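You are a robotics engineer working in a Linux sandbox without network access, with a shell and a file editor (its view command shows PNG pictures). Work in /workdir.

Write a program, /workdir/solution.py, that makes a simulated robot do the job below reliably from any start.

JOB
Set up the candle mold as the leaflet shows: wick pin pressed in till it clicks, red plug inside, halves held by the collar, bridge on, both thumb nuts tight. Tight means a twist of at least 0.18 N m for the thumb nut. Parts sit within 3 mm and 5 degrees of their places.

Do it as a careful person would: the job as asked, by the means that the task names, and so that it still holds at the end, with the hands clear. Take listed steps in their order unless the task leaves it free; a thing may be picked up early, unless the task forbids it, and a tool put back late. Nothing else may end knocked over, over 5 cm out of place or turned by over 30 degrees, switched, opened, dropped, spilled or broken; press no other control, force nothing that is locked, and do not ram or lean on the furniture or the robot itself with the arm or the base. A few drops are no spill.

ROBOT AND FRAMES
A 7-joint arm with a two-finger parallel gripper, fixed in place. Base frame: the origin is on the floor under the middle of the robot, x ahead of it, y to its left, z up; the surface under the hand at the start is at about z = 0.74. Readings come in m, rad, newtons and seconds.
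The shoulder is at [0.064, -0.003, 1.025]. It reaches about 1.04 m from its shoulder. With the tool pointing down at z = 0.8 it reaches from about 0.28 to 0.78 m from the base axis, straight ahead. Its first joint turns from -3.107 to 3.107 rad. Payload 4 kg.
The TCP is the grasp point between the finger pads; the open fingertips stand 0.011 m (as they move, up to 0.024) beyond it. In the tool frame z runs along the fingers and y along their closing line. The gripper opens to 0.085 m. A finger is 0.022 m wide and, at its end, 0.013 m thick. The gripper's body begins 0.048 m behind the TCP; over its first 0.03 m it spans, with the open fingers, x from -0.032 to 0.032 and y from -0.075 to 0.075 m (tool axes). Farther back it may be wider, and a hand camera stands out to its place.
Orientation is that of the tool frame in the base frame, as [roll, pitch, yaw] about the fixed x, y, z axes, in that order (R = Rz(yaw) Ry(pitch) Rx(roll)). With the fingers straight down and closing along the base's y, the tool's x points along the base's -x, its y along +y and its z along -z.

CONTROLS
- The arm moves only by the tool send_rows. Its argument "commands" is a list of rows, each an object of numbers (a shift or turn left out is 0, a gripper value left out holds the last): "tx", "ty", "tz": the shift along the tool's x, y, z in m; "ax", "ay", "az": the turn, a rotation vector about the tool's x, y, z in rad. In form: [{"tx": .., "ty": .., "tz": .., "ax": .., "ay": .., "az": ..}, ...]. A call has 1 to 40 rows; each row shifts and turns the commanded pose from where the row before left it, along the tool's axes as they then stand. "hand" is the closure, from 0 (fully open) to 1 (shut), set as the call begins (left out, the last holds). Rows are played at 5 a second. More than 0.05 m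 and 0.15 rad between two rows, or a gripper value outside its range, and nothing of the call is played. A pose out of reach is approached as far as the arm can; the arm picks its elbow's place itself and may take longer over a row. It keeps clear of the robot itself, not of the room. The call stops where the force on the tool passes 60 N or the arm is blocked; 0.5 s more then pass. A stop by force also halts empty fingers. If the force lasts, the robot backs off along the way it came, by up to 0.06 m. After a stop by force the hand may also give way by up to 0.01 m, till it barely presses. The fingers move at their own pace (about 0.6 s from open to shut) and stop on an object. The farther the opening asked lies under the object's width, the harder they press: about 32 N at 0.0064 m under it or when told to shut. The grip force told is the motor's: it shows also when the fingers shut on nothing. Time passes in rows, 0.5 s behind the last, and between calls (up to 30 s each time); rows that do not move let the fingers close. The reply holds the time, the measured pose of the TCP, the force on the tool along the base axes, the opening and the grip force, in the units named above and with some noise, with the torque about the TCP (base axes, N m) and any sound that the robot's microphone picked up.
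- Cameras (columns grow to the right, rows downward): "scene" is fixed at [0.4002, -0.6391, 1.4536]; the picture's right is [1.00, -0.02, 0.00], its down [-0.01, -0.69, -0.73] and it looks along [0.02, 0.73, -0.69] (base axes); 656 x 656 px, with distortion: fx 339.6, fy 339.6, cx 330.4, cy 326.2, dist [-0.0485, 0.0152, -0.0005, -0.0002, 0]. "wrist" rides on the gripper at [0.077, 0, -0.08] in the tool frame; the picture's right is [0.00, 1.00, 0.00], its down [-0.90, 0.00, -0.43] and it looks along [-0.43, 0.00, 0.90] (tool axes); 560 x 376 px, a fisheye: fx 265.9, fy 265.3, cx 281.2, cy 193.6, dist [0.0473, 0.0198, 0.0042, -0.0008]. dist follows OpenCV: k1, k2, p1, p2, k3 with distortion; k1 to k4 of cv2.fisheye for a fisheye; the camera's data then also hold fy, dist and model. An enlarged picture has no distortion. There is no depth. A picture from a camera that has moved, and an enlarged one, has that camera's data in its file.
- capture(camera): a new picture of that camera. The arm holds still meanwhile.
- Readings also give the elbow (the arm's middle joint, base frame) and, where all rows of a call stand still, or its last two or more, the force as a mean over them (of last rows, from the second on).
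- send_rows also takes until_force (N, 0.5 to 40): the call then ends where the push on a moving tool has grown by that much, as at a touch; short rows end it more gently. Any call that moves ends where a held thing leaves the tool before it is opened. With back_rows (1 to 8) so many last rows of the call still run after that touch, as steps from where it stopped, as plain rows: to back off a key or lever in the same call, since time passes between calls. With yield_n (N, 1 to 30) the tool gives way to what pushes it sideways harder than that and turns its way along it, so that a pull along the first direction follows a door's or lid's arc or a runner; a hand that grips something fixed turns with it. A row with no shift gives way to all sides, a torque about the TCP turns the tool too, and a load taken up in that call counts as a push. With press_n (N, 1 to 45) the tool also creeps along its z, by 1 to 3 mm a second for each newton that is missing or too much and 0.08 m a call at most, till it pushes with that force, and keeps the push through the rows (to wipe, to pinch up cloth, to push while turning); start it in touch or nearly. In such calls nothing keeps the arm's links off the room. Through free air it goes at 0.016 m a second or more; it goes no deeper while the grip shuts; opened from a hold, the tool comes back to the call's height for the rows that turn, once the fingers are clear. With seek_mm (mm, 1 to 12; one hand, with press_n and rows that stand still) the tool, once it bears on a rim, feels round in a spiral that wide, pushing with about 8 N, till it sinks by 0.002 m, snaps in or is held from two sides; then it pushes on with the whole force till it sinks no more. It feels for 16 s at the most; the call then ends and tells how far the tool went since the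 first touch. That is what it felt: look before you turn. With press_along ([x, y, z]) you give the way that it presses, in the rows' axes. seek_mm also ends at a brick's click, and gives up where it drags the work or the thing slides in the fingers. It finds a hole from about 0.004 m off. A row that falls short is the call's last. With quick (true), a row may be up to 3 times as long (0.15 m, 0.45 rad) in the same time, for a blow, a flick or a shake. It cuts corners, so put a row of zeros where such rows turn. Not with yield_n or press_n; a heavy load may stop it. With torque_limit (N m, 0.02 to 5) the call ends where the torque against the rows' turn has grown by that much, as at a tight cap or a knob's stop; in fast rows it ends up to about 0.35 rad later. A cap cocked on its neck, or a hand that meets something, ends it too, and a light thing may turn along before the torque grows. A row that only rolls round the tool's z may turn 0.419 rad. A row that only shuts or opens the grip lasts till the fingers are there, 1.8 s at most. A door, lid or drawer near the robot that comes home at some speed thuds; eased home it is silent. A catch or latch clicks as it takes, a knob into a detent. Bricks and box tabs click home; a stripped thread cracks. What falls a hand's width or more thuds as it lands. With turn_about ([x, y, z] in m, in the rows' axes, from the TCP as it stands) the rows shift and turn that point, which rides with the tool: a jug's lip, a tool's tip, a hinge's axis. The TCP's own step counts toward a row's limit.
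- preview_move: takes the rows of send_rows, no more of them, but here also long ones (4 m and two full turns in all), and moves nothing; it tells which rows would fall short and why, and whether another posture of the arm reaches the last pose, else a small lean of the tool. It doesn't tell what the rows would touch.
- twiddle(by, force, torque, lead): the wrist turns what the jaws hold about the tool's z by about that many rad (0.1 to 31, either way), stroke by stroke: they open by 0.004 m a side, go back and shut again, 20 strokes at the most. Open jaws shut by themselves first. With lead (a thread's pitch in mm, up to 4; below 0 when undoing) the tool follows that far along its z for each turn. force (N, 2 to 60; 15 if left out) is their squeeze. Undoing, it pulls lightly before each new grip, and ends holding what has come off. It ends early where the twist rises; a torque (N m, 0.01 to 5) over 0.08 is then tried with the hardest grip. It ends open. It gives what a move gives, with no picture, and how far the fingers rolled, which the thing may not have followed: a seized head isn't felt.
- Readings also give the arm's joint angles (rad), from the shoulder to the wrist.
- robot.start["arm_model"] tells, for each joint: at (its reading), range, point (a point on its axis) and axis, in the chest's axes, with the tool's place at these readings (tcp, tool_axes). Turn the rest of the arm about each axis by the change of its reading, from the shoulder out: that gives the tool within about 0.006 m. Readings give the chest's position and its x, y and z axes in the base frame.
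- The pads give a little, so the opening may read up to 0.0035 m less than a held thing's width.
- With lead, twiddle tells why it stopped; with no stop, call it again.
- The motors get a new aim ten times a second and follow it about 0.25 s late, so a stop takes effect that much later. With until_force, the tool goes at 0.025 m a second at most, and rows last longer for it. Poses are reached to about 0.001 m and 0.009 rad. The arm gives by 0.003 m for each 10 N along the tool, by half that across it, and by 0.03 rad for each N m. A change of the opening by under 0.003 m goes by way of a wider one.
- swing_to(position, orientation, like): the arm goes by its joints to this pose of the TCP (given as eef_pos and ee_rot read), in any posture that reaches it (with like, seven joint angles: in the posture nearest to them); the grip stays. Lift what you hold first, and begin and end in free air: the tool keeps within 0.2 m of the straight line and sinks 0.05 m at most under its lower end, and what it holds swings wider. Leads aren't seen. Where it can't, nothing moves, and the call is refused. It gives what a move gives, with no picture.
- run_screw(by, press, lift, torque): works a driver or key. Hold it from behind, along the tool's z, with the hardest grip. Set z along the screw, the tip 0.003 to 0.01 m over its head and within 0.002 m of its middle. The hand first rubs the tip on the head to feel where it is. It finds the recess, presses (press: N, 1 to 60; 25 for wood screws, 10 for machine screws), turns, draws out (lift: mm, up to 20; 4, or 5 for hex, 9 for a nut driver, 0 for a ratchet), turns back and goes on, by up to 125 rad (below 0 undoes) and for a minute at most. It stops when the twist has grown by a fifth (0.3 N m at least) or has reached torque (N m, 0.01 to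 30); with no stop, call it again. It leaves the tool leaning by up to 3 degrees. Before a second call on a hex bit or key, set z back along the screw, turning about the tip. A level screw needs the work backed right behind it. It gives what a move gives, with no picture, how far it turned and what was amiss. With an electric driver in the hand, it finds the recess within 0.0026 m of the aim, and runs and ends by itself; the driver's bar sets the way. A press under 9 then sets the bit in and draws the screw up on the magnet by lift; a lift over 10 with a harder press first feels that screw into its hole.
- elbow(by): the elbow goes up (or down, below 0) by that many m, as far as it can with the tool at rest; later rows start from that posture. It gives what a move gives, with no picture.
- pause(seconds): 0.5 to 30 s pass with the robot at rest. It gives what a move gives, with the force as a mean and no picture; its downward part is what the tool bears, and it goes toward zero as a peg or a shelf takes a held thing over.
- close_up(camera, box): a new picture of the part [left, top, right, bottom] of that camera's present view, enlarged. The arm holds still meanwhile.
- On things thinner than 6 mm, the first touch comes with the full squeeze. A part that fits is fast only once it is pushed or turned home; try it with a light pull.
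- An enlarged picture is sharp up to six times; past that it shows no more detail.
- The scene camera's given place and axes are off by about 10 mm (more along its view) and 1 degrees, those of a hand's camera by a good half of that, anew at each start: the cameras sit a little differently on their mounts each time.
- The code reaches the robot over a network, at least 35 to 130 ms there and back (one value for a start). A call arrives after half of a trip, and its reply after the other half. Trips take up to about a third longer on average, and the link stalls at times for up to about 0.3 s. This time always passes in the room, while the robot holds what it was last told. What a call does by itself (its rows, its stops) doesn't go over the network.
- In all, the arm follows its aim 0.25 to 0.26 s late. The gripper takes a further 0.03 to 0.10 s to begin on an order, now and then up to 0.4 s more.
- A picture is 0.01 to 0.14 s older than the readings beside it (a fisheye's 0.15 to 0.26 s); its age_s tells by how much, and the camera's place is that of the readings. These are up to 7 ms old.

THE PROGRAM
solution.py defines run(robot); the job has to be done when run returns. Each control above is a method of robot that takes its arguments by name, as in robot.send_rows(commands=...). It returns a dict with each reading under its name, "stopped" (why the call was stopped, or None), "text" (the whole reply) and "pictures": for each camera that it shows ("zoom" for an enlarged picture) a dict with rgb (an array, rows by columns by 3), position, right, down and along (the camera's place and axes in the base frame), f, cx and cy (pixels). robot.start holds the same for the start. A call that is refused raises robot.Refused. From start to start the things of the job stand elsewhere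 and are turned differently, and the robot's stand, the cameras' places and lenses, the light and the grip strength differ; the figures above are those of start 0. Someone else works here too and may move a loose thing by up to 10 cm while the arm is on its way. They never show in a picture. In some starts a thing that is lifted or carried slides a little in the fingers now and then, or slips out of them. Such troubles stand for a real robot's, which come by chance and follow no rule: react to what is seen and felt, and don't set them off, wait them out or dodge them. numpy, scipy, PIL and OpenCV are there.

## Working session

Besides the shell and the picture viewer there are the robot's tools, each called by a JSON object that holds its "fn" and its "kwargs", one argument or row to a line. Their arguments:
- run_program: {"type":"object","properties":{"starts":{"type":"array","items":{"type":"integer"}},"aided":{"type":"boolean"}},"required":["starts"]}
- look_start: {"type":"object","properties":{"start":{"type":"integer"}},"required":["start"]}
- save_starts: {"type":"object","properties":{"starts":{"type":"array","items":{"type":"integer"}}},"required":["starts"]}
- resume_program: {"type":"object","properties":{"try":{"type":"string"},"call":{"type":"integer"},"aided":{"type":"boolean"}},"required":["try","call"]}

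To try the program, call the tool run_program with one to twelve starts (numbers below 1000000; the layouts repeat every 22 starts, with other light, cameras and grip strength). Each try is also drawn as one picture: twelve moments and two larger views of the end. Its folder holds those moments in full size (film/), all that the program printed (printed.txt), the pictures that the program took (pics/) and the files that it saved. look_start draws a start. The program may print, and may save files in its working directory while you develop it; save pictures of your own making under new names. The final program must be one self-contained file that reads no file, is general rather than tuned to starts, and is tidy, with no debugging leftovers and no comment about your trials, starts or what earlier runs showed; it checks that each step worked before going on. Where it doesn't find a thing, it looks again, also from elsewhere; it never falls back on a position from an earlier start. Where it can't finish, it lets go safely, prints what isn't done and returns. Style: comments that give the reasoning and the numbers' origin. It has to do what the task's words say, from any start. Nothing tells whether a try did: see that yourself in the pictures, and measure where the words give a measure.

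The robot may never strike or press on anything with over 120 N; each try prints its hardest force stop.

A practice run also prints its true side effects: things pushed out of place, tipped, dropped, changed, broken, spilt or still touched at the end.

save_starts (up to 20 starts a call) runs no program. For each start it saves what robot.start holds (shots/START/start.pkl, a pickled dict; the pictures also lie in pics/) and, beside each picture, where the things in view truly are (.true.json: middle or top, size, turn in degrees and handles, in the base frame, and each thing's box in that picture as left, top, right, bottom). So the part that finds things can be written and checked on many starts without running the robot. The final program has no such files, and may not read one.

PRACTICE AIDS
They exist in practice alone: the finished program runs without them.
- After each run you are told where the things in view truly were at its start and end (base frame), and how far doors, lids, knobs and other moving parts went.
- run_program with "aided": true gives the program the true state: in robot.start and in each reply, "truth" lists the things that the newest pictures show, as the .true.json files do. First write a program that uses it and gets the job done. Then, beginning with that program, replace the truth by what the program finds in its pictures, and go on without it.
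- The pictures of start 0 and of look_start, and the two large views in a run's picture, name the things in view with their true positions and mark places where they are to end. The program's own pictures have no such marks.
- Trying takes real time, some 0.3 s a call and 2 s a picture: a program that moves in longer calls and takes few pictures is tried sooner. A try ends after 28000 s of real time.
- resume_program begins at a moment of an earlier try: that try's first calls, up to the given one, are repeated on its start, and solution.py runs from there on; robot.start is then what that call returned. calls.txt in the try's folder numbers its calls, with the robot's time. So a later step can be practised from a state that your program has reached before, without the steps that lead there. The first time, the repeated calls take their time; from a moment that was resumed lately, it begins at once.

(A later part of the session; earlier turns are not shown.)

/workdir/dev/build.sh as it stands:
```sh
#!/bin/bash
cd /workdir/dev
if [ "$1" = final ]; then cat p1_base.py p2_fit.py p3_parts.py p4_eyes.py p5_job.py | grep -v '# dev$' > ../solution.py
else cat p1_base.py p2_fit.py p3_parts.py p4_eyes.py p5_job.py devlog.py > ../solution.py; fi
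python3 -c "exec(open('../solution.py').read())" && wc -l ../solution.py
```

```bash
cd /workdir/dev && wc -l p*.py devlog* build.sh && cat p1_base.py p2_fit.py
```

```text
  169 p1_base.py
  100 p2_fit.py
  132 p3_parts.py
  112 p4_eyes.py
  499 p5_job.py
   46 devlog.py
    5 build.sh
 1063 total
"""Sets up the candle mold: pin, plug, two halves, collar, bridge, two thumb nuts."""
from collections import namedtuple
from itertools import product

import cv2
import numpy as np
from scipy.optimize import least_squares
from scipy.spatial.distance import cdist
from scipy.spatial.transform import Rotation

X, Y, Z = np.eye(3)


# ---------------------------------------------------------------- poses (4 x 4)

def pose(at=(0, 0, 0), turn=(0, 0, 0)):
    """The pose with its origin at `at`, turned by a rotation vector."""
    T = np.eye(4)
    T[:3, :3], T[:3, 3] = Rotation.from_rotvec(turn).as_matrix(), at
    return T


def placed(T, at):
    """The pose turned like T with its origin at `at`."""
    return pose(at - T[:3, 3]) @ T


def apply(T, points):
    return points @ T[:3, :3].T + T[:3, 3]


def rotvec(T):
    return Rotation.from_matrix(T[:3, :3]).as_rotvec()


inv, norm = np.linalg.inv, np.linalg.norm


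def hand(yaw, tilt=0.0):
    """Fingers down with the camera towards `yaw`; a tilt leans their tips that way too."""
    return pose(turn=yaw * Z) @ pose(turn=np.pi * X) @ pose(turn=tilt * Y)


def heading(T):
    """The yaw of a hand pose, read off its closing line, which a tilt leaves alone."""
    return np.arctan2(T[0, 1], -T[1, 1])


def wrap(angle):
    return (angle + np.pi) % (2 * np.pi) - np.pi


# ---------------------------------------------------------------- the arm

# From the arm model: first axis at shoulder height; upper arm, forearm, wrist to TCP.
SHOULDER, UPPER, FORE, WRIST = np.array([0.06, 0.0, 1.025]), 0.4208, 0.3144, 0.3095
REACH = 0.728           # the stretched arm's 0.735 m, less a slightly bent elbow
OPEN = 0.085


def azimuth(point):
    return np.arctan2(point[1], point[0] - SHOULDER[0])


def posture(T):
    """Shoulder-to-wrist span, bend of the wrist and last joint for a pose, elbow up."""
    wrist = T[:3, 3] - WRIST * T[:3, 2]
    span, az = norm(wrist - SHOULDER), azimuth(wrist)
    elbow = np.arccos(np.clip((span**2 - UPPER**2 - FORE**2) / (2 * UPPER * FORE), -1, 1))
    rise = np.arcsin((wrist - SHOULDER)[2] / span) - np.arctan2(
        UPPER * np.sin(elbow), FORE + UPPER * np.cos(elbow))
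    forearm = np.array([np.cos(rise) * np.cos(az), np.cos(rise) * np.sin(az), np.sin(rise)])
    hinge = np.cross(forearm, T[:3, 2])
    bend = np.arccos(forearm @ T[:3, 2]) * np.sign(hinge @ [-np.sin(az), np.cos(az), 0])
    return span, bend, np.arctan2(hinge @ T[:3, 0], -hinge @ T[:3, 1])


def reachable(T):
    """Within reach, the wrist bent clear of its flip, the joints short of their stops."""
    span, bend, roll = posture(T)
    return 0.27 < span < REACH and 0.3 < bend < 2.0 and abs(roll) < 2.85


def drawn_in(T):
    """T, moved towards the robot as far as it lies out of reach."""
    arm = T[:3, 3] - WRIST * T[:3, 2] - SHOULDER
    over = norm(arm[:2]) - np.sqrt((REACH - 0.002)**2 - arm[2]**2)
    return pose(-max(over, 0) * arm * [1, 1, 0] / norm(arm[:2])) @ T


def fingertip(width):
    """How far the tips stand beyond the TCP: they swing on links 57.5 mm long."""
    return -0.033 + np.sqrt(0.0575**2 - (width / 2 - 0.0057)**2)


class Arm:
    def __init__(self, robot):
        self.robot = robot
        self.read(robot.start if "eef_pos" in robot.start else robot.pause(seconds=0.5))

    def read(self, reply):
        self.reply, self.width = reply, reply["gripper_width"]
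        self.tool = pose(reply["eef_pos"], Rotation.from_euler("xyz", reply["ee_rot"]).as_rotvec())
        return reply

    def go(self, *way, step=0.04, still=0, **options):
        """Straight lines through the poses; `still` rows of rest follow. Tells why it stopped."""
        rows, now = [], self.tool
        for goal in way:
            shift, turn = goal[:3, 3] - now[:3, 3], rotvec(inv(now) @ goal)
            count = int(max(norm(shift) / step, norm(turn) / 0.14)) + 1
            for _ in range(count):
                row = [*(shift / count @ now[:3, :3]), *(turn / count)]
                rows.append(dict(zip(("tx", "ty", "tz", "ax", "ay", "az"), map(float, row))))
                now = now @ pose(row[:3], row[3:])
        rows += [{"tx": 0.0}] * still
        for first in range(0, len(rows), 40):
            if self.read(self.robot.send_rows(commands=rows[first:first + 40], **options))["stopped"]:
                return self.reply["stopped"]
        return None

    def sweep(self, start, goal):
        """Poses from start to goal that turn the way which keeps the last joint off its stop."""
        wanted = (posture(goal)[2] - self.reply["joint angles"][6]
                  + azimuth(goal[:3, 3]) - azimuth(start[:3, 3]))
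        swing = wanted + wrap(heading(goal) - heading(start) - wanted)
        rest = rotvec(inv(start) @ pose(turn=-swing * Z) @ goal)
        shift = goal[:3, 3] - start[:3, 3]
        count = int(max(norm(shift) / 0.04, (abs(swing) + norm(rest)) / 0.135)) + 1
        return [drawn_in(placed(pose(turn=t * swing * Z) @ start @ pose(turn=t * rest),
                                start[:3, 3] + t * shift))
                for t in np.arange(1, count + 1) / count]

    def grip(self, width):
        self.go(still=3, hand=closure(width))


def closure(width):
    return float(np.clip(1 - width / OPEN, 0, 1))


# ---------------------------------------------------------------- the hand's camera

MOUNT = pose([0.077, 0, -0.0794]) @ pose(turn=np.pi / 2 * Z) @ pose(turn=-0.445 * X)


def looking_at(point, distance, yaw, tilt):
    """The hand pose that shows a point 0.15 rad above the picture's middle, clear of the fingers."""
    T = hand(yaw, tilt)
    return placed(T, point - apply(T @ MOUNT, distance * np.array([0, -0.149, 0.989])))


class View:
    """One picture of the hand's camera, with the tool's pose at that moment."""

    def __init__(self, picture, tool):
        self.rgb = cv2.GaussianBlur(picture["rgb"].astype(np.float32), (0, 0), 0.8)
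        self.tool, self.fisheye = tool, picture.get("dist")
        self.focal = np.array([picture["f"], picture.get("fy", picture["f"])])
        self.middle = np.array([picture["cx"], picture["cy"]])

    def project(self, points):
        """Pixels of points given in the camera's frame."""
        flat = points[..., :2] / np.maximum(points[..., 2:], 1e-3)
        if self.fisheye is not None:
            r = norm(flat, axis=-1, keepdims=True) + 1e-9
            angle = np.arctan(r)
            flat = flat / r * angle * np.polyval([*self.fisheye[::-1], 1], angle**2)
        return self.middle + self.focal * flat


# ---------------------------------------------------------------- outlines and their fit
# An outline is an array with a row for each point: place, direction (the inside lies to its
# left, seen from above) and the RGB weights that are higher inside than outside.

BLUE, RED, YELLOW, WHITE = (-1, 0, 1), (1, -1, 0), (0, 1.3, -1.3), (-0.4, 0, 1)
BRASS, DARK, ANY = (0.3, 0, -1), (-0.7, -0.3, 0), (0, 0, 0)


def arc(radius, z, colour, at=(0, 0), span=np.pi, count=40):
    """A level arc that reaches `span` to either side of +x; a radius below 0 makes it a hole."""
    a = span * ((np.arange(count) + 0.5) * 2 / count - 1)
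    out = np.c_[np.cos(a), np.sin(a), 0 * a]
    return np.c_[np.r_[at, z] + abs(radius) * out, np.sign(radius) * np.cross(Z, out),
                 np.tile(colour, (count, 1))]


def line(a, b, colour, count):
    t = (np.arange(count)[:, None] + 0.5) / count
    along = np.subtract(b, a)
    return np.c_[a + t * along, np.tile([*along / norm(along), *colour], (count, 1))]


def box(x0, x1, y0, y1, z, colour, spacing):
    corners = np.array([(x0, y0, z), (x1, y0, z), (x1, y1, z), (x0, y1, z), (x0, y0, z)])
    return np.vstack([line(a, b, colour, int(norm(b - a) / spacing) + 2)
                      for a, b in zip(corners, corners[1:])])


def far(edges, eye, side=1):
    """The top edges whose wall faces away from the eye: they stand against the background."""
    wall = np.cross(edges[:, 3:6], Z)
    return edges[side * ((eye - edges[:, :3]) * wall).sum(1) < 0]


def prism(top, bottom, eye):
    """The silhouette of upright walls: their top on the far side, their bottom on the near."""
    low = top.copy()
    low[:, 2] = bottom
    return np.vstack([far(top, eye), far(low, eye, -1)])


def match(view, seen, edges, reach):
    """For an outline at pose `seen` in the camera's frame: the strongest edge across each point.

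    Gives the points that have one, its pixel, its normal scaled to metres per pixel, and how
    many points lie in the picture at all.
    """
    points = apply(seen, edges[:, :3])
    pixel = view.project(points)
    inside = ((pixel > 2) & (pixel < np.array(view.rgb.shape[1::-1]) - 3)).all(1)
    if not inside.any():
        return np.zeros((0, 3)), np.zeros((0, 2)), np.zeros((0, 2)), 0
    edges, points, pixel = edges[inside], points[inside], pixel[inside]
    along = view.project(apply(seen, edges[:, :3] + 1e-4 * edges[:, 3:6])) - pixel
    normal = np.c_[-along[:, 1], along[:, 0]] / norm(along, axis=1, keepdims=True)
    scale = points[:, 2:] / view.focal[0]
    limit = max(2.5, reach / np.median(scale))
    steps = np.arange(-limit - 1.5, limit + 1.6, 0.5)
    probe = (pixel[:, None] + steps[:, None] * normal[:, None]).astype(np.float32)
    profile = cv2.remap(view.rgb, probe, None, cv2.INTER_CUBIC, borderMode=cv2.BORDER_REPLICATE)
    change = profile[:, :-4] - profile[:, 4:]
    weights = edges[:, None, 6:]
    strength = np.where(weights.any(2), (change * weights).sum(2), norm(change, axis=2) / 2)
    best, each = strength[:, 1:-1].argmax(1) + 1, np.arange(len(edges))
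    before, peak, after = (strength[each, best + k] for k in (-1, 0, 1))
    offset = steps[best + 2] + 0.25 * (before - after) / np.minimum(before - 2 * peak + after, -1e-6)
    good = (peak > 5) & (peak >= before) & (peak >= after)    # the grain is 2 to 3 grey levels
    found = pixel + offset[:, None] * normal
    return edges[good, :3], found[good], (normal * scale)[good], len(edges)


def fit(views, outline, model, spread, reaches):
    """Fits parameters, of the given prior spread about 0, so that an outline meets the pictures.

    model(parameters, view) is the outline's pose in that camera's frame. Each round looks for
    edges within the next of the `reaches`. Gives the parameters and the share of the outline
    that ends within 0.3 mm of an edge.
    """
    free, values = np.flatnonzero(spread), np.zeros(len(spread))
    for reach in reaches:
        poses = [model(values, view) for view in views]
        matches = [match(view, seen, outline(inv(seen)[:3, 3]), reach)
                   for view, seen in zip(views, poses)]

        def gaps(guess):
            values[free] = guess * np.take(spread, free)
            return np.concatenate([
                ((view.project(apply(model(values, view), points)) - found) * normal).sum(1)
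                for view, (points, found, normal, _) in zip(views, matches)])

        def cost(guess):
            # Cauchy's loss lets stray edges go; neighbours err alike, so 4 points count as one.
            gap = gaps(guess) / (reach / 5)
            return np.r_[guess, np.sign(gap) * np.sqrt(np.log1p(gap**2)) * reach / 5 / 0.0002]

        best = least_squares(cost, values[free] / np.take(spread, free), max_nfev=12).x
        share = (abs(gaps(best)) < 0.0003).sum() / max(sum(m[3] for m in matches), 1)
    return values, share
```

```bash
cd /workdir/dev && cat p3_parts.py p4_eyes.py
```

```text
# ---------------------------------------------------------------- the parts
# Sizes are measured on enlarged pictures and by the fingers. A part's frame lies in the middle
# of its underside, the foot's on top of its plate with the posts along y.
#   marks: the edges to search for       outline(eye): those to measure by      tops: to keep off
#   turns: the yaws to search in         alike: the turns that leave it the same
#   size: of a picture that holds it     grips: see Grip

PLATE, POST, SHOULDERS, STUDS = 0.0155, 0.052, 0.080, 0.1025
PIN_DEPTH = 0.011
ROUND = np.radians(np.arange(0, 360, 10))

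# The fingers close along y turned by `yaw`, about the point `at`, their lowest corner at its
# height. They come in `opening` apart and read `width` when shut.
Grip = namedtuple("Grip", "at width opening yaw tilt bonus", defaults=(0.0, 0.0, 0.0))


class Foot:
    name, height, size = "foot", STUDS, 0.22
    turns = np.radians(np.arange(-90, 90, 4))
    marks = box(-0.05, 0.05, -0.075, 0.075, 0, BLUE, 0.004)
    studs = np.vstack([arc(radius, z, ANY, (0, y), count=14) for y in (-POST, POST)
                       for radius, z in ((0.002, STUDS), (0.0056, SHOULDERS))])
    tops = np.vstack([marks, studs])

    def plate(eye):
        return far(Foot.marks, eye)

    def outline(eye):
        return np.vstack([Foot.plate(eye), Foot.studs])


class Pin:
    name, height, size, turns, alike = "wick pin", 0.115, 0.15, [0], ROUND
    marks = tops = np.vstack([arc(0.0025, z, BRASS, count=12) for z in np.linspace(0.03, 0.105, 5)])
    # Tilted, the hand reaches farther and its camera sees the pin from the side.
    grips = [Grip((0, 0, 0.078), 0.005, 0.03, tilt=tilt) for tilt in (-0.5, -0.65)]

    def sides(eye, low, high):
        side = np.cross(Z, eye) / norm(eye[:2]) * 0.0025
        return np.vstack([line(side + low * Z, side + high * Z, BRASS, 30),
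                          line(high * Z - side, low * Z - side, BRASS, 30)])

    def outline(eye):
        return Pin.sides(eye, 0.018, 0.107)

    def held(eye):
        return np.vstack([Pin.sides(eye, 0.002, 0.07), far(arc(0.0025, 0.0005, BRASS), eye, -1)])

    def upper_end(eye):
        return Pin.sides(eye, 0.07, 0.107)


class Plug:
    name, height, size, turns, alike = "red plug", 0.018, 0.07, [0], ROUND
    marks = tops = arc(0.0184, 0.0154, RED, count=60)
    grips = [Grip((0, 0, 0.007), 0.037, 0.055)]

    def outline(eye):
        return np.vstack([prism(Plug.marks, 0.001, eye), far(arc(-0.0031, 0.0165, ANY, count=16), eye)])


class Half:
    """Its x points from the middle of the round to the apex of the wall."""
    name, height, size, turns, alike = "mold half", 0.080, 0.12, ROUND, [0]
    marks = np.vstack([arc(radius, 0.080, WHITE, span=1.53) for radius in (0.0228, -0.0192)])
    tops = np.vstack([marks, box(0.0005, 0.0035, 0.0235, 0.0306, 0.0473, WHITE, 0.002),
                      box(0.0005, 0.0035, -0.0306, -0.0235, 0.0473, WHITE, 0.002),
                      line((0.0004, 0.0226, 0.080), (0.0004, 0.0194, 0.080), WHITE, 5),
                      line((0.0004, -0.0194, 0.080), (0.0004, -0.0226, 0.080), WHITE, 5)])
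    # Above the flanges, and half a finger behind the split, so the fingers pass the other half.
    grips = [Grip((0.0115, 0, 0.056), 0.0457, 0.062, yaw, 0.0, yaw / 1000) for yaw in (0, np.pi)]
    # Pinches of the wall, for a half that stands so that the hand can't lean over it otherwise.
    pinches = [Grip((0.017 * np.cos(a), 0.017 * np.sin(a), 0.060), 0.009, 0.028, a + side)
               for a in (-0.6, -0.3, 0, 0.3, 0.6) for side in (-np.pi / 2, np.pi / 2)]

    def outline(eye):
        return Half.tops

    def held(eye):
        """Under the hand the rim mirrors the dark gripper, and may be darker than what's behind."""
        return np.c_[Half.tops[:, :6], Half.tops[:, 6:] * (Half.tops[:, 2:3] < 0.05)]


class Collar:
    name, height, size, turns, alike = "collar", 0.018, 0.09, [0], ROUND
    marks = tops = np.vstack([arc(0.029, 0.0175, YELLOW, count=60), arc(-0.0235, 0.0165, YELLOW)])
    grips = [Grip((0, 0, 0.005), 0.058, 0.074)]

    def outline(eye):
        return prism(Collar.marks, 0.001, eye)


class Bridge:
    name, height, size, turns, alike = "bridge", 0.012, 0.18, Foot.turns, [0, np.pi]
    marks = tops = box(-0.066, 0.066, -0.01, 0.01, 0.0115, DARK, 0.004)
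    holes = np.vstack([arc(-0.0035, 0.012, ANY, (x, 0), count=12) for x in (-POST, 0, POST)])
    grips = [Grip((0, 0, 0.003), 0.020, 0.036)]

    def outline(eye):
        return np.vstack([prism(Bridge.marks, 0.0005, eye), Bridge.holes])


class Nut:
    name, height, size, turns, alike = "thumb nut", 0.016, 0.06, [0], ROUND
    # The top mirrors the lamps, at times to white; the dark hole tells it from the beads.
    marks = tops = np.vstack([arc(0.0135, 0.013, YELLOW), arc(0.003, 0.014, DARK, count=12)])
    grips = [Grip((0, 0, 0.0055), 0.0278, 0.044)]

    def outline(eye):
        return np.vstack([arc(0.01295, 0.016, ANY), arc(-0.00437, 0.016, ANY, count=20)])


def gripping(part, grip):
    """The tool's pose for a grip on the part at this pose: the pads' middle 8 mm from their tips."""
    height = 0.008 * np.cos(grip.tilt) + 0.011 * abs(np.sin(grip.tilt))
    return (part @ pose(grip.at + height * Z) @ hand(grip.yaw, grip.tilt)
            @ pose((0.008 - fingertip(grip.width)) * Z))


def clearance(tool, width, tops):
    """The room that the hand has, coming straight down to a pose between things with these tops."""
    tops = tops[norm(tops - tool[:3, 3], axis=1) < 0.2]
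    points = apply(inv(tool), (tops - np.arange(0, 0.12, 0.01)[:, None, None] * Z).reshape(-1, 3))
    points[:, 1] = abs(points[:, 1])
    side, tip = width / 2, fingertip(width)
    blocks = [((-0.011, side, tip - 0.037), (0.011, side + 0.016, tip)),    # finger
              ((-0.02, -1, -0.06), (0.02, side + 0.034, tip - 0.037)),       # its links
              ((-0.038, -1, -0.2), (0.038, 0.075, -0.045)),                  # body
              ((-0.06, -1, -0.2), (0.095, 0.03, -0.065))]                    # plug and camera
    return min(np.maximum(low - points, points - high).max(1).min(initial=1) for low, high in blocks)


# ---------------------------------------------------------------- looking

CELL = 0.0015       # of the maps: about a pixel of a wide picture from 0.33 m
FOUND = 0.45        # a part scores 0.55 to 0.9; beads, drawings and other parts mostly below 0.4


def plane(middle, half):
    """A grid of points (x, y) that reaches `half` to either side of the middle."""
    return np.dstack(np.meshgrid(*[np.arange(m - h, m + h, CELL) for m, h in zip(middle, half)]))


class Eyes:
    """The hand's camera, and what its pictures tell."""

    def __init__(self, arm):
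        self.arm, self.mount = arm, MOUNT
        self.lens = self.wide()

    def wide(self):
        return View(self.arm.robot.capture(camera="wrist")["pictures"]["wrist"], self.arm.tool)

    def zoom(self, point, size):
        """An enlarged picture of about that size round a point; six times is the sharpest."""
        seen = apply(inv(self.arm.tool @ self.mount), point)
        frame = np.array(self.lens.rgb.shape[1::-1])
        half = np.clip(self.lens.focal[0] * size / norm(seen) / 2, frame[0] / 12, frame[1] / 2 - 1)
        middle = np.clip(self.lens.project(seen), half, frame - half)
        reply = self.arm.robot.close_up(
            camera="wrist", box=[int(edge) for edge in (*(middle - half), *(middle + half))])
        return View(reply["pictures"]["zoom"], self.arm.tool)

    def measure(self, views, outline, guess, spread, reach, pivot=0.0):
        """The pose near a guess at which an outline fits, and the share of it that does.

        The spread is that of the shifts and turns along the guess's axes, about a point `pivot`
        up its z. Edges are first looked for within `reach`.
        """
        def moved(x):
            return guess @ pose(pivot * Z + x[:3], x[3:]) @ pose(-pivot * Z)

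        x, share = fit(views, outline, lambda x, view: inv(view.tool @ self.mount) @ moved(x),
                       spread, np.geomspace(reach, 0.0007, 4))
        return moved(x), share

    def calibrate(self, views, foot):
        """Finds how the camera sits on the hand from views of the foot from all round."""
        spread = [0.02, 0.02, 0.003, 0.1] + [0.008] * 3 + [0.012] * 3
        for outline, reaches in ((Foot.plate, (0.025, 0.012, 0.005, 0.002)),
                                 (Foot.outline, (0.002, 0.0012, 0.0008, 0.0006))):
            x, share = fit(views, outline, lambda x, view: inv(
                view.tool @ self.mount @ pose(x[4:7], x[7:])) @ foot @ pose(x[:3], x[3] * Z),
                spread, reaches)
            foot, self.mount = foot @ pose(x[:3], x[3] * Z), self.mount @ pose(x[4:7], x[7:])
        return foot, share

    def chart(self, views, grid, z, colour):
        """From 0 to 1, how well wide pictures agree that the plane at z has this colour.

        Colours count as ratios to the table's, which takes out the light and the camera's cast.
        What lies above or below the plane falls elsewhere in each picture and fades.
        """
        total, count = np.zeros((2, *grid.shape[:2]), np.float32)
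        points = np.dstack([grid, np.full(grid.shape[:2], z)])
        for view in views:
            tone = np.log(view.rgb + 10)
            tone -= np.median(tone[:240, 140:420], axis=(0, 1))
            tone = tone @ np.float32(colour) if any(colour) else 1.5 * norm(np.diff(tone), axis=2)
            pixel = view.project(apply(inv(view.tool @ self.mount), points)).astype(np.float32)
            u, v = pixel[..., 0], pixel[..., 1]
            # The open fingers fill the picture from row 235 down, but for the gap between them.
            clear = (abs(u - 280) < 276) & (v > 3) & (v < np.where(abs(u - 280) < 60, 315, 235))
            total += clear * cv2.remap(np.clip(tone / 0.4, 0, 1), pixel, None, cv2.INTER_LINEAR)
            count += clear
        return (total / (count + 0.1))**2

    def search(self, views, kind, grid, z, count):
        """Up to `count` poses at height z where a kind's marks have their colour inside alone."""
        marks = kind.marks
        layers, layer_of = np.unique(marks[:, [2, 6, 7, 8]], axis=0, return_inverse=True)
        pad = int(norm(marks[:, :2], axis=1).max() / CELL) + 6
        maps = [np.pad(self.chart(views, grid, z + layer[0], layer[1:]), pad) for layer in layers]
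        at, inward = marks[:, 0] + 1j * marks[:, 1], 1j * (marks[:, 3] + 1j * marks[:, 4])
        # Each of the four sides has to show in each colour, so their scores are multiplied.
        quarter = np.rint(np.angle(inward) * 2 / np.pi) % 4
        group_of = np.unique(np.c_[quarter, marks[:, 6:]], axis=0, return_inverse=True)[1]
        rows, columns = grid.shape[:2]
        scores = []
        for yaw in kind.turns:
            sums = np.zeros((group_of.max() + 1, rows, columns), np.float32)
            for depth, tally in ((0.0018, np.add), (-0.005, np.subtract)):
                probes = (at + depth * inward) * np.exp(1j * yaw) / CELL
                for probe, group, layer in zip(probes, group_of, layer_of):
                    r, c = round(probe.imag) + pad, round(probe.real) + pad
                    tally(sums[group], maps[layer][r:r + rows, c:c + columns], out=sums[group])
            sums /= np.bincount(group_of)[:, None, None]
            scores.append(np.exp(np.log(np.maximum(sums, 0.02)).mean(0)))
        best, turn, found = np.max(scores, 0), np.argmax(scores, 0), []
        while len(found) < count and best.max() > FOUND:
            cell = np.unravel_index(best.argmax(), best.shape)
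            note("search", kind.name, best.max(), grid[cell])  # dev
            found.append(pose((*grid[cell], z), kind.turns[turn[cell]] * Z))
            best[norm(grid - grid[cell], axis=2) < 0.025] = 0
        return found

    def clutter(self, views, grid, table):
        """The tops of whatever isn't coloured like the table and is wider than a spot of paint."""
        solid = (self.chart(views, grid, table + 0.015, ANY) > 0.25).astype(np.uint8)
        solid = cv2.morphologyEx(solid, cv2.MORPH_OPEN, np.ones((9, 9), np.uint8))
        cells = grid[::4, ::4][solid[::4, ::4] > 0]
        return np.c_[cells, np.full(len(cells), table + 0.03)]
```

```bash
cd /workdir/dev && cat p5_job.py
```

```text
# ---------------------------------------------------------------- handling

class Setback(Exception):
    """Something didn't work; the step is tried again after a new look round."""


class Thing:
    def __init__(self, kind, at):
        self.kind, self.pose = kind, at

    def tops(self):
        return apply(self.pose, self.kind.tops[:, :3])


def ring(radius, count):
    return list(arc(radius, 0, ANY, count=count)[:, :3])


class Bench:
    """What stands where, and the moves that all steps share."""

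    HEADROOM = 0.135        # over the table: the pin's tip, the tallest thing, is at 0.121

    def __init__(self, robot):
        self.robot, self.arm = robot, Arm(robot)
        self.eyes = Eyes(self.arm)
        self.table, self.foot = 0.74, None
        self.left = {Pin: 1, Plug: 1, Half: 2, Collar: 1, Bridge: 1, Nut: 2}
        self.loose, self.clutter = [], np.zeros((0, 3))
        self.held = self.hold = self.grip = None        # a thing, its pose in the hand, the grip

    # ---- moving

    def go(self, *way, **options):
        """Like the arm's go, but a part that is lost on the way is a setback."""
        stopped = self.arm.go(*way, **options)
        if self.held and self.arm.width < self.grip.width * 0.6:
            name, self.held = self.held.kind.name, None
            raise Setback(f"the {name} slipped out of the fingers")
        return stopped

    def move(self, *way, **options):
        if stopped := self.go(*way, **options):
            raise Setback(stopped)

    def aloft(self, tool):
        """A pose raised till the fingers and their load pass over everything."""
        lowest = (tool @ self.hold)[2, 3] if self.held else tool[2, 3] - 0.028
        return pose(max(0, self.table + self.HEADROOM - lowest) * Z) @ tool

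    def rise(self, by=None):
        """Straight up, as far as the reach allows that; if not told how far, then aloft."""
        tool = self.arm.tool
        by = (self.aloft(tool) - tool)[2, 3] if by is None else by
        if by > 0.001:
            self.move(*[drawn_in(pose(z * Z) @ tool) for z in np.linspace(0, by, int(by / 0.025) + 2)[1:]])

    def travel(self, goal, **options):
        """Up, and across to above the goal."""
        self.rise()
        way = self.arm.sweep(self.arm.tool, self.aloft(goal))
        self.move(*way, still=2, **options)
        if norm((self.arm.tool - way[-1])[:3]) > 0.1:
            raise Setback("the arm didn't get there")

    def sink(self, goal):
        """Down to a pose where nothing should be in the way; the lightest touch is a setback."""
        by = (self.arm.tool - goal)[2, 3]
        self.move(*[drawn_in(pose(z * Z) @ goal) for z in np.linspace(by, 0, int(abs(by) / 0.02) + 2)[1:]],
                  step=0.005, until_force=4)

    def settle(self, goal, point=0 * Z):
        """A small move that ends with a point of the hand within 0.5 mm: the joints stick a little."""
        self.move(goal, still=1)
        for _ in range(3):
            miss = apply(goal, point) - apply(self.arm.tool, point)
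            if norm(miss[:2]) < 0.00055:
                break
            self.move(pose(0.8 * miss) @ self.arm.tool, still=1)

    def lower(self, by, force=4):
        """Down at 10 mm a second, till it pushes with that force."""
        return self.go(pose(-by * Z) @ self.arm.tool, step=0.002, until_force=force)

    # ---- finding

    def overhead(self, az, radius, height):
        """The hand's pose that has the camera there, looking almost straight down."""
        tool = hand(az, 0.35)
        camera = np.array([SHOULDER[0] + radius * np.cos(az), radius * np.sin(az), self.table + height])
        return placed(tool, camera - (tool @ MOUNT)[:3, 3])

    def unfold(self):
        """Gets the elbow up and the shoulder facing forward, as posture() takes them to be."""
        home = self.overhead(0.25, 0.5, 0.42)
        self.travel(home, hand=0.0)
        joints = self.arm.reply["joint angles"]
        if abs(wrap(joints[0] - 0.25)) > 0.5 or abs(wrap(joints[2])) > 0.5:
            self.arm.read(self.robot.swing_to(
                position=home[:3, 3].tolist(), like=[0.25, 0.1, 0, 1.5, 0, 1.2, 0],
                orientation=Rotation.from_matrix(home[:3, :3]).as_euler("xyz").tolist()))

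    def find_foot(self):
        """Searches ahead, then to either side."""
        for az, radius in ((0.25, 0.5), (0.25, 0.62), (-0.4, 0.55), (0.9, 0.55)):
            self.travel(self.overhead(az, radius, 0.42))
            for foot in self.eyes.search([self.eyes.wide()], Foot, plane((0.6, 0.1), (0.35, 0.65)),
                                         self.table + PLATE, 1):
                return foot
        raise Setback("the foot isn't to be seen")

    def calibrate(self):
        foot, views = self.find_foot(), []
        middle = foot[:3, 3] + 0.025 * Z
        for yaw, tilt in ((-2.2, -0.35), (-1.2, 0), (0, 0.4), (1.2, 0), (2.2, -0.35)):
            self.travel(looking_at(middle, 0.23, azimuth(middle) + yaw, tilt))
            views.append(self.eyes.zoom(middle, Foot.size))
        foot, share = self.eyes.calibrate(views, foot)
        note("calib", share, foot[:3, 3], self.eyes.mount)  # dev
        if share < 0.6:
            raise Setback("the views of the foot don't agree")
        self.foot, self.table = foot, foot[2, 3] - PLATE

    def check_foot(self):
        """The foot stands loose, so it is measured anew before each part goes on."""
        for reach in (0.004, 0.015):
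            view = self.eyes.zoom(self.foot[:3, 3], Foot.size)
            foot, share = self.eyes.measure([view], Foot.plate, self.foot,
                                            [reach, reach, 0, 0, 0, reach * 10], reach)
            note("foot", share, (foot - self.foot)[:3, 3] * 1e3, view, foot, Foot.plate)  # dev
            if share > 0.25:
                self.foot = foot
                return
            back, found = self.arm.tool, self.find_foot()
            self.foot = found @ pose(turn=np.pi * Z * (found[:3, 0] @ self.foot[:3, 0] < 0))
            self.travel(placed(back, np.array([*found[:2, 3], back[2, 3]])))
        raise Setback("the foot can't be measured")

    def survey(self, attempt):
        """Six wide pictures, from other places at each attempt, give the parts that are left."""
        views, az = [], azimuth(self.foot[:3, 3])
        fan = 0.33 + 0.12 * (attempt % 3)
        for radius, turns in ((0.71, (fan, 0, -fan)), (0.48 - 0.03 * (attempt % 3), (-fan, 0, fan))):
            for turn in turns:
                self.travel(self.overhead(az + turn, radius, 0.33), hand=0.0)
                views.append(self.eyes.wide())
        grid = plane((0.64, self.foot[1, 3]), (0.33, 0.52))
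        self.clutter, self.loose = self.eyes.clutter(views, grid, self.table), []
        for kind, count in self.left.items():
            # The pin stands in a block, 6 mm off the table.
            found = self.eyes.search(views, kind, grid, self.table + 0.006 * (kind is Pin), count + 2)
            found = [at for at in found if (abs((inv(self.foot) @ at)[:2, 3]) > (0.05, 0.075)).any()]
            self.loose += [Thing(kind, at) for at in found[:count]]
        for thing in self.loose + [Thing(Foot, self.foot)]:
            # Known things have their own tops; 16 mm is a nut's radius and a little blur.
            self.clutter = self.clutter[cdist(self.clutter[:, :2], thing.tops()[:, :2]).min(1) > 0.016]
        self.clutter = self.clutter[norm(self.clutter - self.foot[:3, 3], axis=1) > 0.07]
        for thing in self.loose:
            if thing.kind is Pin:
                block = thing.pose[:3, 3] + np.array(ring(0.024, 16)) + 0.012 * Z
                self.clutter = np.vstack([self.clutter, block])

    def tops(self, but=None):
        return np.vstack([self.clutter, Thing(Foot, self.foot).tops(),
                          *[thing.tops() for thing in self.loose if thing is not but]])

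    def two_views(self, point, size):
        """Pictures from 6 cm to either side of here: a thin rod has no depth in one."""
        here, views = self.arm.tool, []
        for side in (-0.06, 0.06):
            self.move(drawn_in(here @ pose(side * Y)), still=2)
            views.append(self.eyes.zoom(point, size))
        return views

    def sight(self, thing, reach, views=None):
        """Measures a loose thing closely. It may have been moved since it was last seen."""
        kind = thing.kind
        lean = 0.04 if views else 0
        views = views or [self.eyes.zoom(apply(thing.pose, 0.7 * kind.height * Z), kind.size + 2 * reach)]
        along = 0.0003 if kind is Pin and not lean else reach
        found, share = self.eyes.measure(
            views, kind.outline, thing.pose, [along, reach, 0, lean, lean, 0.1 * (len(kind.turns) > 1)],
            reach, kind.height / 2)
        note("sight", kind.name, share, (found - thing.pose)[:3, 3] * 1e3, views[-1], found, kind.outline)  # dev
        if share < 0.35:
            raise Setback(f"the {kind.name} isn't where it was")
        thing.pose = found

    # ---- taking and leaving

    def merit(self, tool, width, tops):
        """Room for the hand counts most, up to 8 mm; then a short turn of the wrist."""
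        if not (reachable(tool) and reachable(pose(0.025 * Z) @ tool)):
            return -1
        turn = abs(posture(tool)[2] - self.arm.reply["joint angles"][6])
        return min(clearance(tool, width, tops), 0.008) - 0.0005 * turn

    def plan(self, things, grips):
        """The best way to take one of these things: merit, thing, its turn and the grip."""
        options = []
        for thing in things:
            tops = self.tops(but=thing)
            for turn, grip in product(thing.kind.alike, grips):
                tool = gripping(thing.pose @ pose(turn=turn * Z), grip)
                merit = self.merit(tool, grip.opening, tops) - 0.004 * abs(grip.tilt)
                options.append((merit + grip.bonus, thing, turn, grip))
        return max(options, key=lambda option: option[0])

    def pick(self, kind):
        """Takes a part in one of its own grips; one that is too far or hemmed in is fetched first."""
        things = [thing for thing in self.loose if thing.kind is kind]
        if not things:
            raise Setback(f"no {kind.name} is to be seen")
        plan = self.plan(things, kind.grips)
        if plan[0] < 0.0005 and kind is not Pin:
            fetch = self.plan(things, [grip._replace(tilt=tilt) for tilt in np.linspace(-0.6, 0.6, 9)
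                                       for grip in kind.grips + getattr(kind, "pinches", [])])
            if fetch[0] > plan[0] + 0.002:
                self.take(*fetch)
                self.set_down()
                plan = self.plan(things, kind.grips)
        self.take(*plan)

    def take(self, merit, thing, turn, grip):
        kind = thing.kind
        note("take", kind.name, merit, thing.pose[:3, 3], turn, grip)  # dev
        if merit < -0.5:
            raise Setback(f"the {kind.name} is out of reach")
        thing.pose = thing.pose @ pose(turn=turn * Z)

        def over(gap):
            return pose((kind.height - grip.at[2] + gap) * Z) @ gripping(thing.pose, grip)

        self.travel(over(0.05), hand=closure(grip.opening))
        self.sight(thing, 0.008, kind is Pin and self.two_views(apply(thing.pose, 0.06 * Z), Pin.size))
        self.travel(over(0.05))
        self.sink(over(0.012))
        self.move(still=1)
        self.sight(thing, 0.004)
        self.settle(over(0.012))
        self.sink(gripping(thing.pose, grip))
        self.settle(gripping(thing.pose, grip), 0.015 * Z)
        self.arm.grip(0)
        note("shut", kind.name, self.arm.width)  # dev
        if abs(self.arm.width - grip.width) > (0.003 if grip.at[1] == 0 and grip.width != 0.009 else 0.006):
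            self.arm.grip(grip.opening)
            raise Setback(f"the fingers missed the {kind.name}")
        self.held, self.hold, self.grip = thing, inv(self.arm.tool) @ thing.pose, grip
        if grip in kind.grips:
            # The fingers have pushed it to their middle and squared it, while it still stands.
            self.check_hold([0.001, 0.002, 0, 0.04 * (kind is Pin), 0, 0.03], 0.003)

    def check_hold(self, spread=(0.003, 0.0005, 0.002, 0.01, 0.04, 0.02), reach=0.005):
        """Measures how the part sits in the fingers: it may slide and tip between the pads."""
        kind, part = self.held.kind, self.arm.tool @ self.hold
        outline = getattr(kind, "held", kind.outline)
        view = self.eyes.zoom(apply(part, 0.5 * kind.height * Z), kind.size)
        spread = np.multiply(spread, [1, 1, 1, 1, 1, len(kind.turns) > 1])
        found, share = self.eyes.measure([view], outline, part, spread, reach, self.grip.at[2] + 0.008)
        note("hold", kind.name, share, (inv(part) @ found)[:3, 3] * 1e3, np.degrees(rotvec(inv(part) @ found)), view, found, outline)  # dev
        if share > 0.3:
            self.hold = inv(self.arm.tool) @ found

    def carrying(self, part):
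        return part @ inv(self.hold)

    def let_go(self, opening):
        self.held = None
        self.arm.grip(opening)
        self.rise()

    def set_down(self):
        """Stands the held part on a free spot near by, where the hand can come straight down."""
        thing, part = self.held, self.arm.tool @ self.hold
        upright = np.arctan2(part[1, 0], part[0, 0]) - azimuth(part[:3, 3])
        tops, options = self.tops(but=thing)[:, :2], []
        for x, y in product(np.arange(0.44, 0.7, 0.02), self.foot[1, 3] + np.arange(-0.34, 0.35, 0.02)):
            spot = pose((x, y, self.table), (upright + azimuth((x, y))) * Z)
            if norm(spot[:2, 3] - SHOULDER[:2]) < 0.67 and reachable(self.carrying(spot)):
                room = min(norm(tops - (x, y), axis=1).min(), 0.1)
                options.append((room - 0.1 * norm((spot - part)[:2, 3]), spot))
        spot = max(options, key=lambda option: option[0])[1]
        self.travel(self.carrying(spot))
        self.sink(self.carrying(pose(0.012 * Z) @ spot))
        self.lower(0.016, force=3)
        thing.pose = spot
        self.let_go(self.grip.opening)


# ---------------------------------------------------------------- the steps of the leaflet

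# Where a part meets a rim it is tried again beside the aim; most fits allow about 1 mm.
BESIDE = [0 * Z, 0 * Z, *ring(0.001, 6), *ring(0.002, 8)]


class Job(Bench):
    def present(self, seat, opening, lowest=0.0):
        """Carries the part to above its seat on the foot. Gives the seat, turned to suit the hand."""
        tops = self.tops(but=self.held)
        seat = max((seat @ pose(turn=turn * Z) for turn in self.held.kind.alike), key=lambda seat: self.merit(
            self.carrying(pose(lowest * Z) @ self.foot @ seat), opening, tops))
        self.travel(self.carrying(self.foot @ seat))
        self.check_foot()
        self.travel(self.carrying(self.foot @ seat))
        return seat

    def bring(self, seat, offset):
        """Holds the part so far off its seat, along the foot's axes."""
        goal = self.carrying(self.foot @ pose(offset) @ seat)
        if (self.arm.tool - goal)[2, 3] > 0.004:
            self.sink(goal)
        self.settle(goal, self.hold[:3, 3])

    def height(self, seat):
        return ((self.arm.tool @ self.hold) - self.foot @ seat)[2, 3]

    def feel_in(self, seat, start, end):
        """Lowers the part from `start` to `end` above its seat, trying beside wherever it catches."""
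        for shift in BESIDE:
            self.bring(seat, shift + start * Z)
            self.lower(self.height(seat) - end + 0.002)
            note("feel", self.held.kind.name, shift * 1e3, (inv(self.foot @ seat) @ self.arm.tool @ self.hold)[:3, 3] * 1e3, self.arm.reply["ft_force"])  # dev
            if self.height(seat) < end + 0.0015:
                return
            start = self.height(seat) + 0.004
            self.rise(0.004)
            self.check_hold()
        raise Setback(f"the {self.held.kind.name} doesn't go on")

    def leave(self, seat, opening):
        """Lets go, and sees from above that the part has stayed at its seat."""
        thing = self.held
        self.loose.remove(thing)
        self.let_go(opening)
        self.confirm(thing.kind, seat)
        self.left[thing.kind] -= 1

    def confirm(self, kind, seat):
        if kind is Pin:
            return
        part = self.foot @ seat
        self.move(still=1)
        view = self.eyes.zoom(apply(part, kind.height * Z), kind.size)
        found, share = self.eyes.measure([view], kind.outline, part, [0.001, 0.001, 0.003, 0.02, 0.02, 0.03], 0.003)
        note("confirm", kind.name, share, (found - part)[:3, 3] * 1e3, np.degrees(rotvec(inv(part) @ found)), view, found, kind.outline)  # dev

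    def press_pin(self):
        if not self.held:
            self.pick(Pin)
        seat = self.present(pose(-PIN_DEPTH * Z), 0.016)
        self.bring(seat, (PIN_DEPTH + 0.012) * Z)
        self.check_hold((0.001, 0.0005, 0.001, 0.01, 0.04, 0))
        for shift in BESIDE:
            self.bring(seat, shift + (PIN_DEPTH + 0.003) * Z)
            self.lower(0.008, force=3)
            note("pin", shift * 1e3, (inv(self.foot) @ self.arm.tool @ self.hold)[:3, 3] * 1e3, self.arm.reply["ft_force"])  # dev
            if self.height(seat) < PIN_DEPTH - 0.002:
                break
            # Its end rests on the plate, and at a known height one picture tells where.
            self.hold = inv(self.arm.tool) @ pose((PIN_DEPTH - self.height(seat)) * Z) @ self.arm.tool @ self.hold
            self.check_hold((0.001, 0.0005, 0, 0.01, 0.04, 0))
            self.rise(0.003)
        else:
            raise Setback("the pin doesn't find its hole")
        # It clicks at about 10 N, 2 mm short of the bottom.
        self.lower(self.height(seat) + 0.005, force=18)
        note("pressed", self.height(seat) * 1e3, self.arm.reply["ft_force"], "heard" in self.arm.reply["text"])  # dev
        if "heard" not in self.arm.reply["text"]:
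            raise Setback("the pin didn't click")
        self.leave(seat, 0.016)

    def pin_tip(self):
        """Where the tip is, in the foot's frame: the pin has play in its hole."""
        base = self.foot @ pose(-0.005 * Z)
        self.travel(self.over_foot(0, 0) @ pose(0.02 * X), hand=0.0)
        views = self.two_views(apply(base, 0.085 * Z), 0.08)
        found, share = self.eyes.measure(views, Pin.upper_end, base, [0, 0, 0, 0.04, 0.04, 0], 0.006)
        tip = apply(inv(self.foot) @ found, (Pin.height - 0.006) * Z)
        note("tip", share, tip * 1e3, views[-1], found, Pin.upper_end)  # dev
        if share < 0.3:
            raise Setback("the pin doesn't stand in the foot")
        return tip * [1, 1, 0]

    def over_foot(self, y, z, closing=0.0):
        """The upright hand over the foot, closing in that direction, with the last joint mid-range."""
        return min((self.foot @ pose((0, y, z)) @ hand(closing + side) for side in (-np.pi / 2, np.pi / 2)),
                   key=lambda tool: abs(posture(tool)[2]))

    def right_pin(self):
        """Pinches the pin's tip to the middle if it leans by more than the next part's hole allows."""
        for _ in range(3):
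            tip = self.pin_tip()
            if norm(tip) < 0.0013:
                break
            pinch = self.over_foot(0, 0.094 + fingertip(0.005), np.arctan2(tip[1], tip[0]))
            self.travel(pinch, hand=closure(0.02))
            self.sink(pinch)
            self.settle(pinch, 0.02 * Z)
            self.arm.grip(0)
            self.let_go(0.016)
        return tip

    def slip_plug(self):
        tip = self.right_pin()
        self.pick(Plug)
        seat = self.present(pose(), 0.045, 0.03)
        self.check_hold()
        # Over the tip first, then down the middle till the palm nears the tip; from there it slides.
        self.feel_in(pose(tip) @ seat, 0.108, 0.088)
        self.feel_in(seat, 0.086, 0.031)
        self.leave(seat, 0.045)

    def stand_half(self, side):
        self.pick(Half)
        seat = self.present(pose(turn=side * np.pi / 2 * Z), 0.054)
        self.check_hold()
        # It comes down nearer to the post, clear of the other half, and closes in above the plug.
        self.bring(seat, side * 0.011 * Y + 0.105 * Z)
        self.bring(seat, side * 0.011 * Y + 0.027 * Z)
        self.feel_in(pose(side * 0.0004 * Y) @ seat, 0.027, 0)
        self.leave(seat, 0.054)

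    def slide_collar(self):
        self.pick(Collar)
        seat = self.present(pose(0.048 * Z), 0.068)
        self.check_hold()
        self.feel_in(seat, Half.height - 0.048 + 0.004, 0)
        self.leave(seat, 0.068)

    def lay_bridge(self):
        self.right_pin()
        self.pick(Bridge)
        seat = self.present(pose(SHOULDERS * Z, np.pi / 2 * Z), 0.032)
        self.check_hold()
        self.feel_in(seat, STUDS - SHOULDERS + 0.005, 0)
        self.leave(seat, 0.032)

    def twist(self, by, torque):
        """Turns a nut on its M6 thread of 1 mm pitch; tells whether the twist reached the torque."""
        reply = self.arm.read(self.robot.twiddle(by=by, torque=torque, lead=1.0))
        note("twist", (inv(self.foot) @ self.arm.tool)[:3, 3] * 1e3, reply["stopped"])  # dev
        return "torque" in (reply["stopped"] or "")

    def run_nut(self, side):
        self.pick(Nut)
        seat = self.present(pose((0, side * POST, SHOULDERS + Bridge.height)), 0.044, 0.006)
        self.check_hold()
        # It drops onto the stud as far as the start of its thread, six turns above the bridge.
        self.feel_in(seat, 0.014, 0.006)
        if not any(self.twist(31, 0.25) for _ in range(6)):
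            raise Setback("the nut doesn't come tight")
        self.leave(seat, 0.044)

    def tighten(self, side):
        grip = Nut.grips[0]
        tool = self.over_foot(side * POST, SHOULDERS + Bridge.height + grip.at[2] + fingertip(grip.width))
        self.travel(tool, hand=closure(grip.opening))
        self.sink(tool)
        self.settle(tool, 0.015 * Z)
        if not any(self.twist(2, 0.3) for _ in range(4)):
            raise Setback("the nut doesn't come tight")
        self.rise()

    def recover(self):
        self.rise()
        if self.held and self.held.kind is not Pin:
            self.set_down()


def run(robot):
    job = Job(robot)
    steps = [("find the foot", job.calibrate), ("press the pin in", job.press_pin),
             ("put the plug on", job.slip_plug),
             ("stand the first half", lambda: job.stand_half(1)),
             ("stand the second half", lambda: job.stand_half(-1)),
             ("slide the collar on", job.slide_collar), ("lay the bridge on", job.lay_bridge),
             ("run the first nut down", lambda: job.run_nut(1)),
             ("run the second nut down", lambda: job.run_nut(-1)),
             ("tighten the second nut", lambda: job.tighten(-1)),
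             ("tighten the first nut", lambda: job.tighten(1))]
    job.unfold()
    for number, (name, step) in enumerate(steps):
        for attempt in range(3):
            try:
                if (number == 1 or attempt and number) and not job.held:
                    job.survey(attempt)
                note("step", name)  # dev
                step()
                break
            except Setback as setback:
                print(f"{name}: {setback}")
                note("setback", name, str(setback))  # dev
                job.recover()
        else:
            print("Not done:", "; ".join(name for name, _ in steps[number:]))
            return
    print("The mold is set up.")
```

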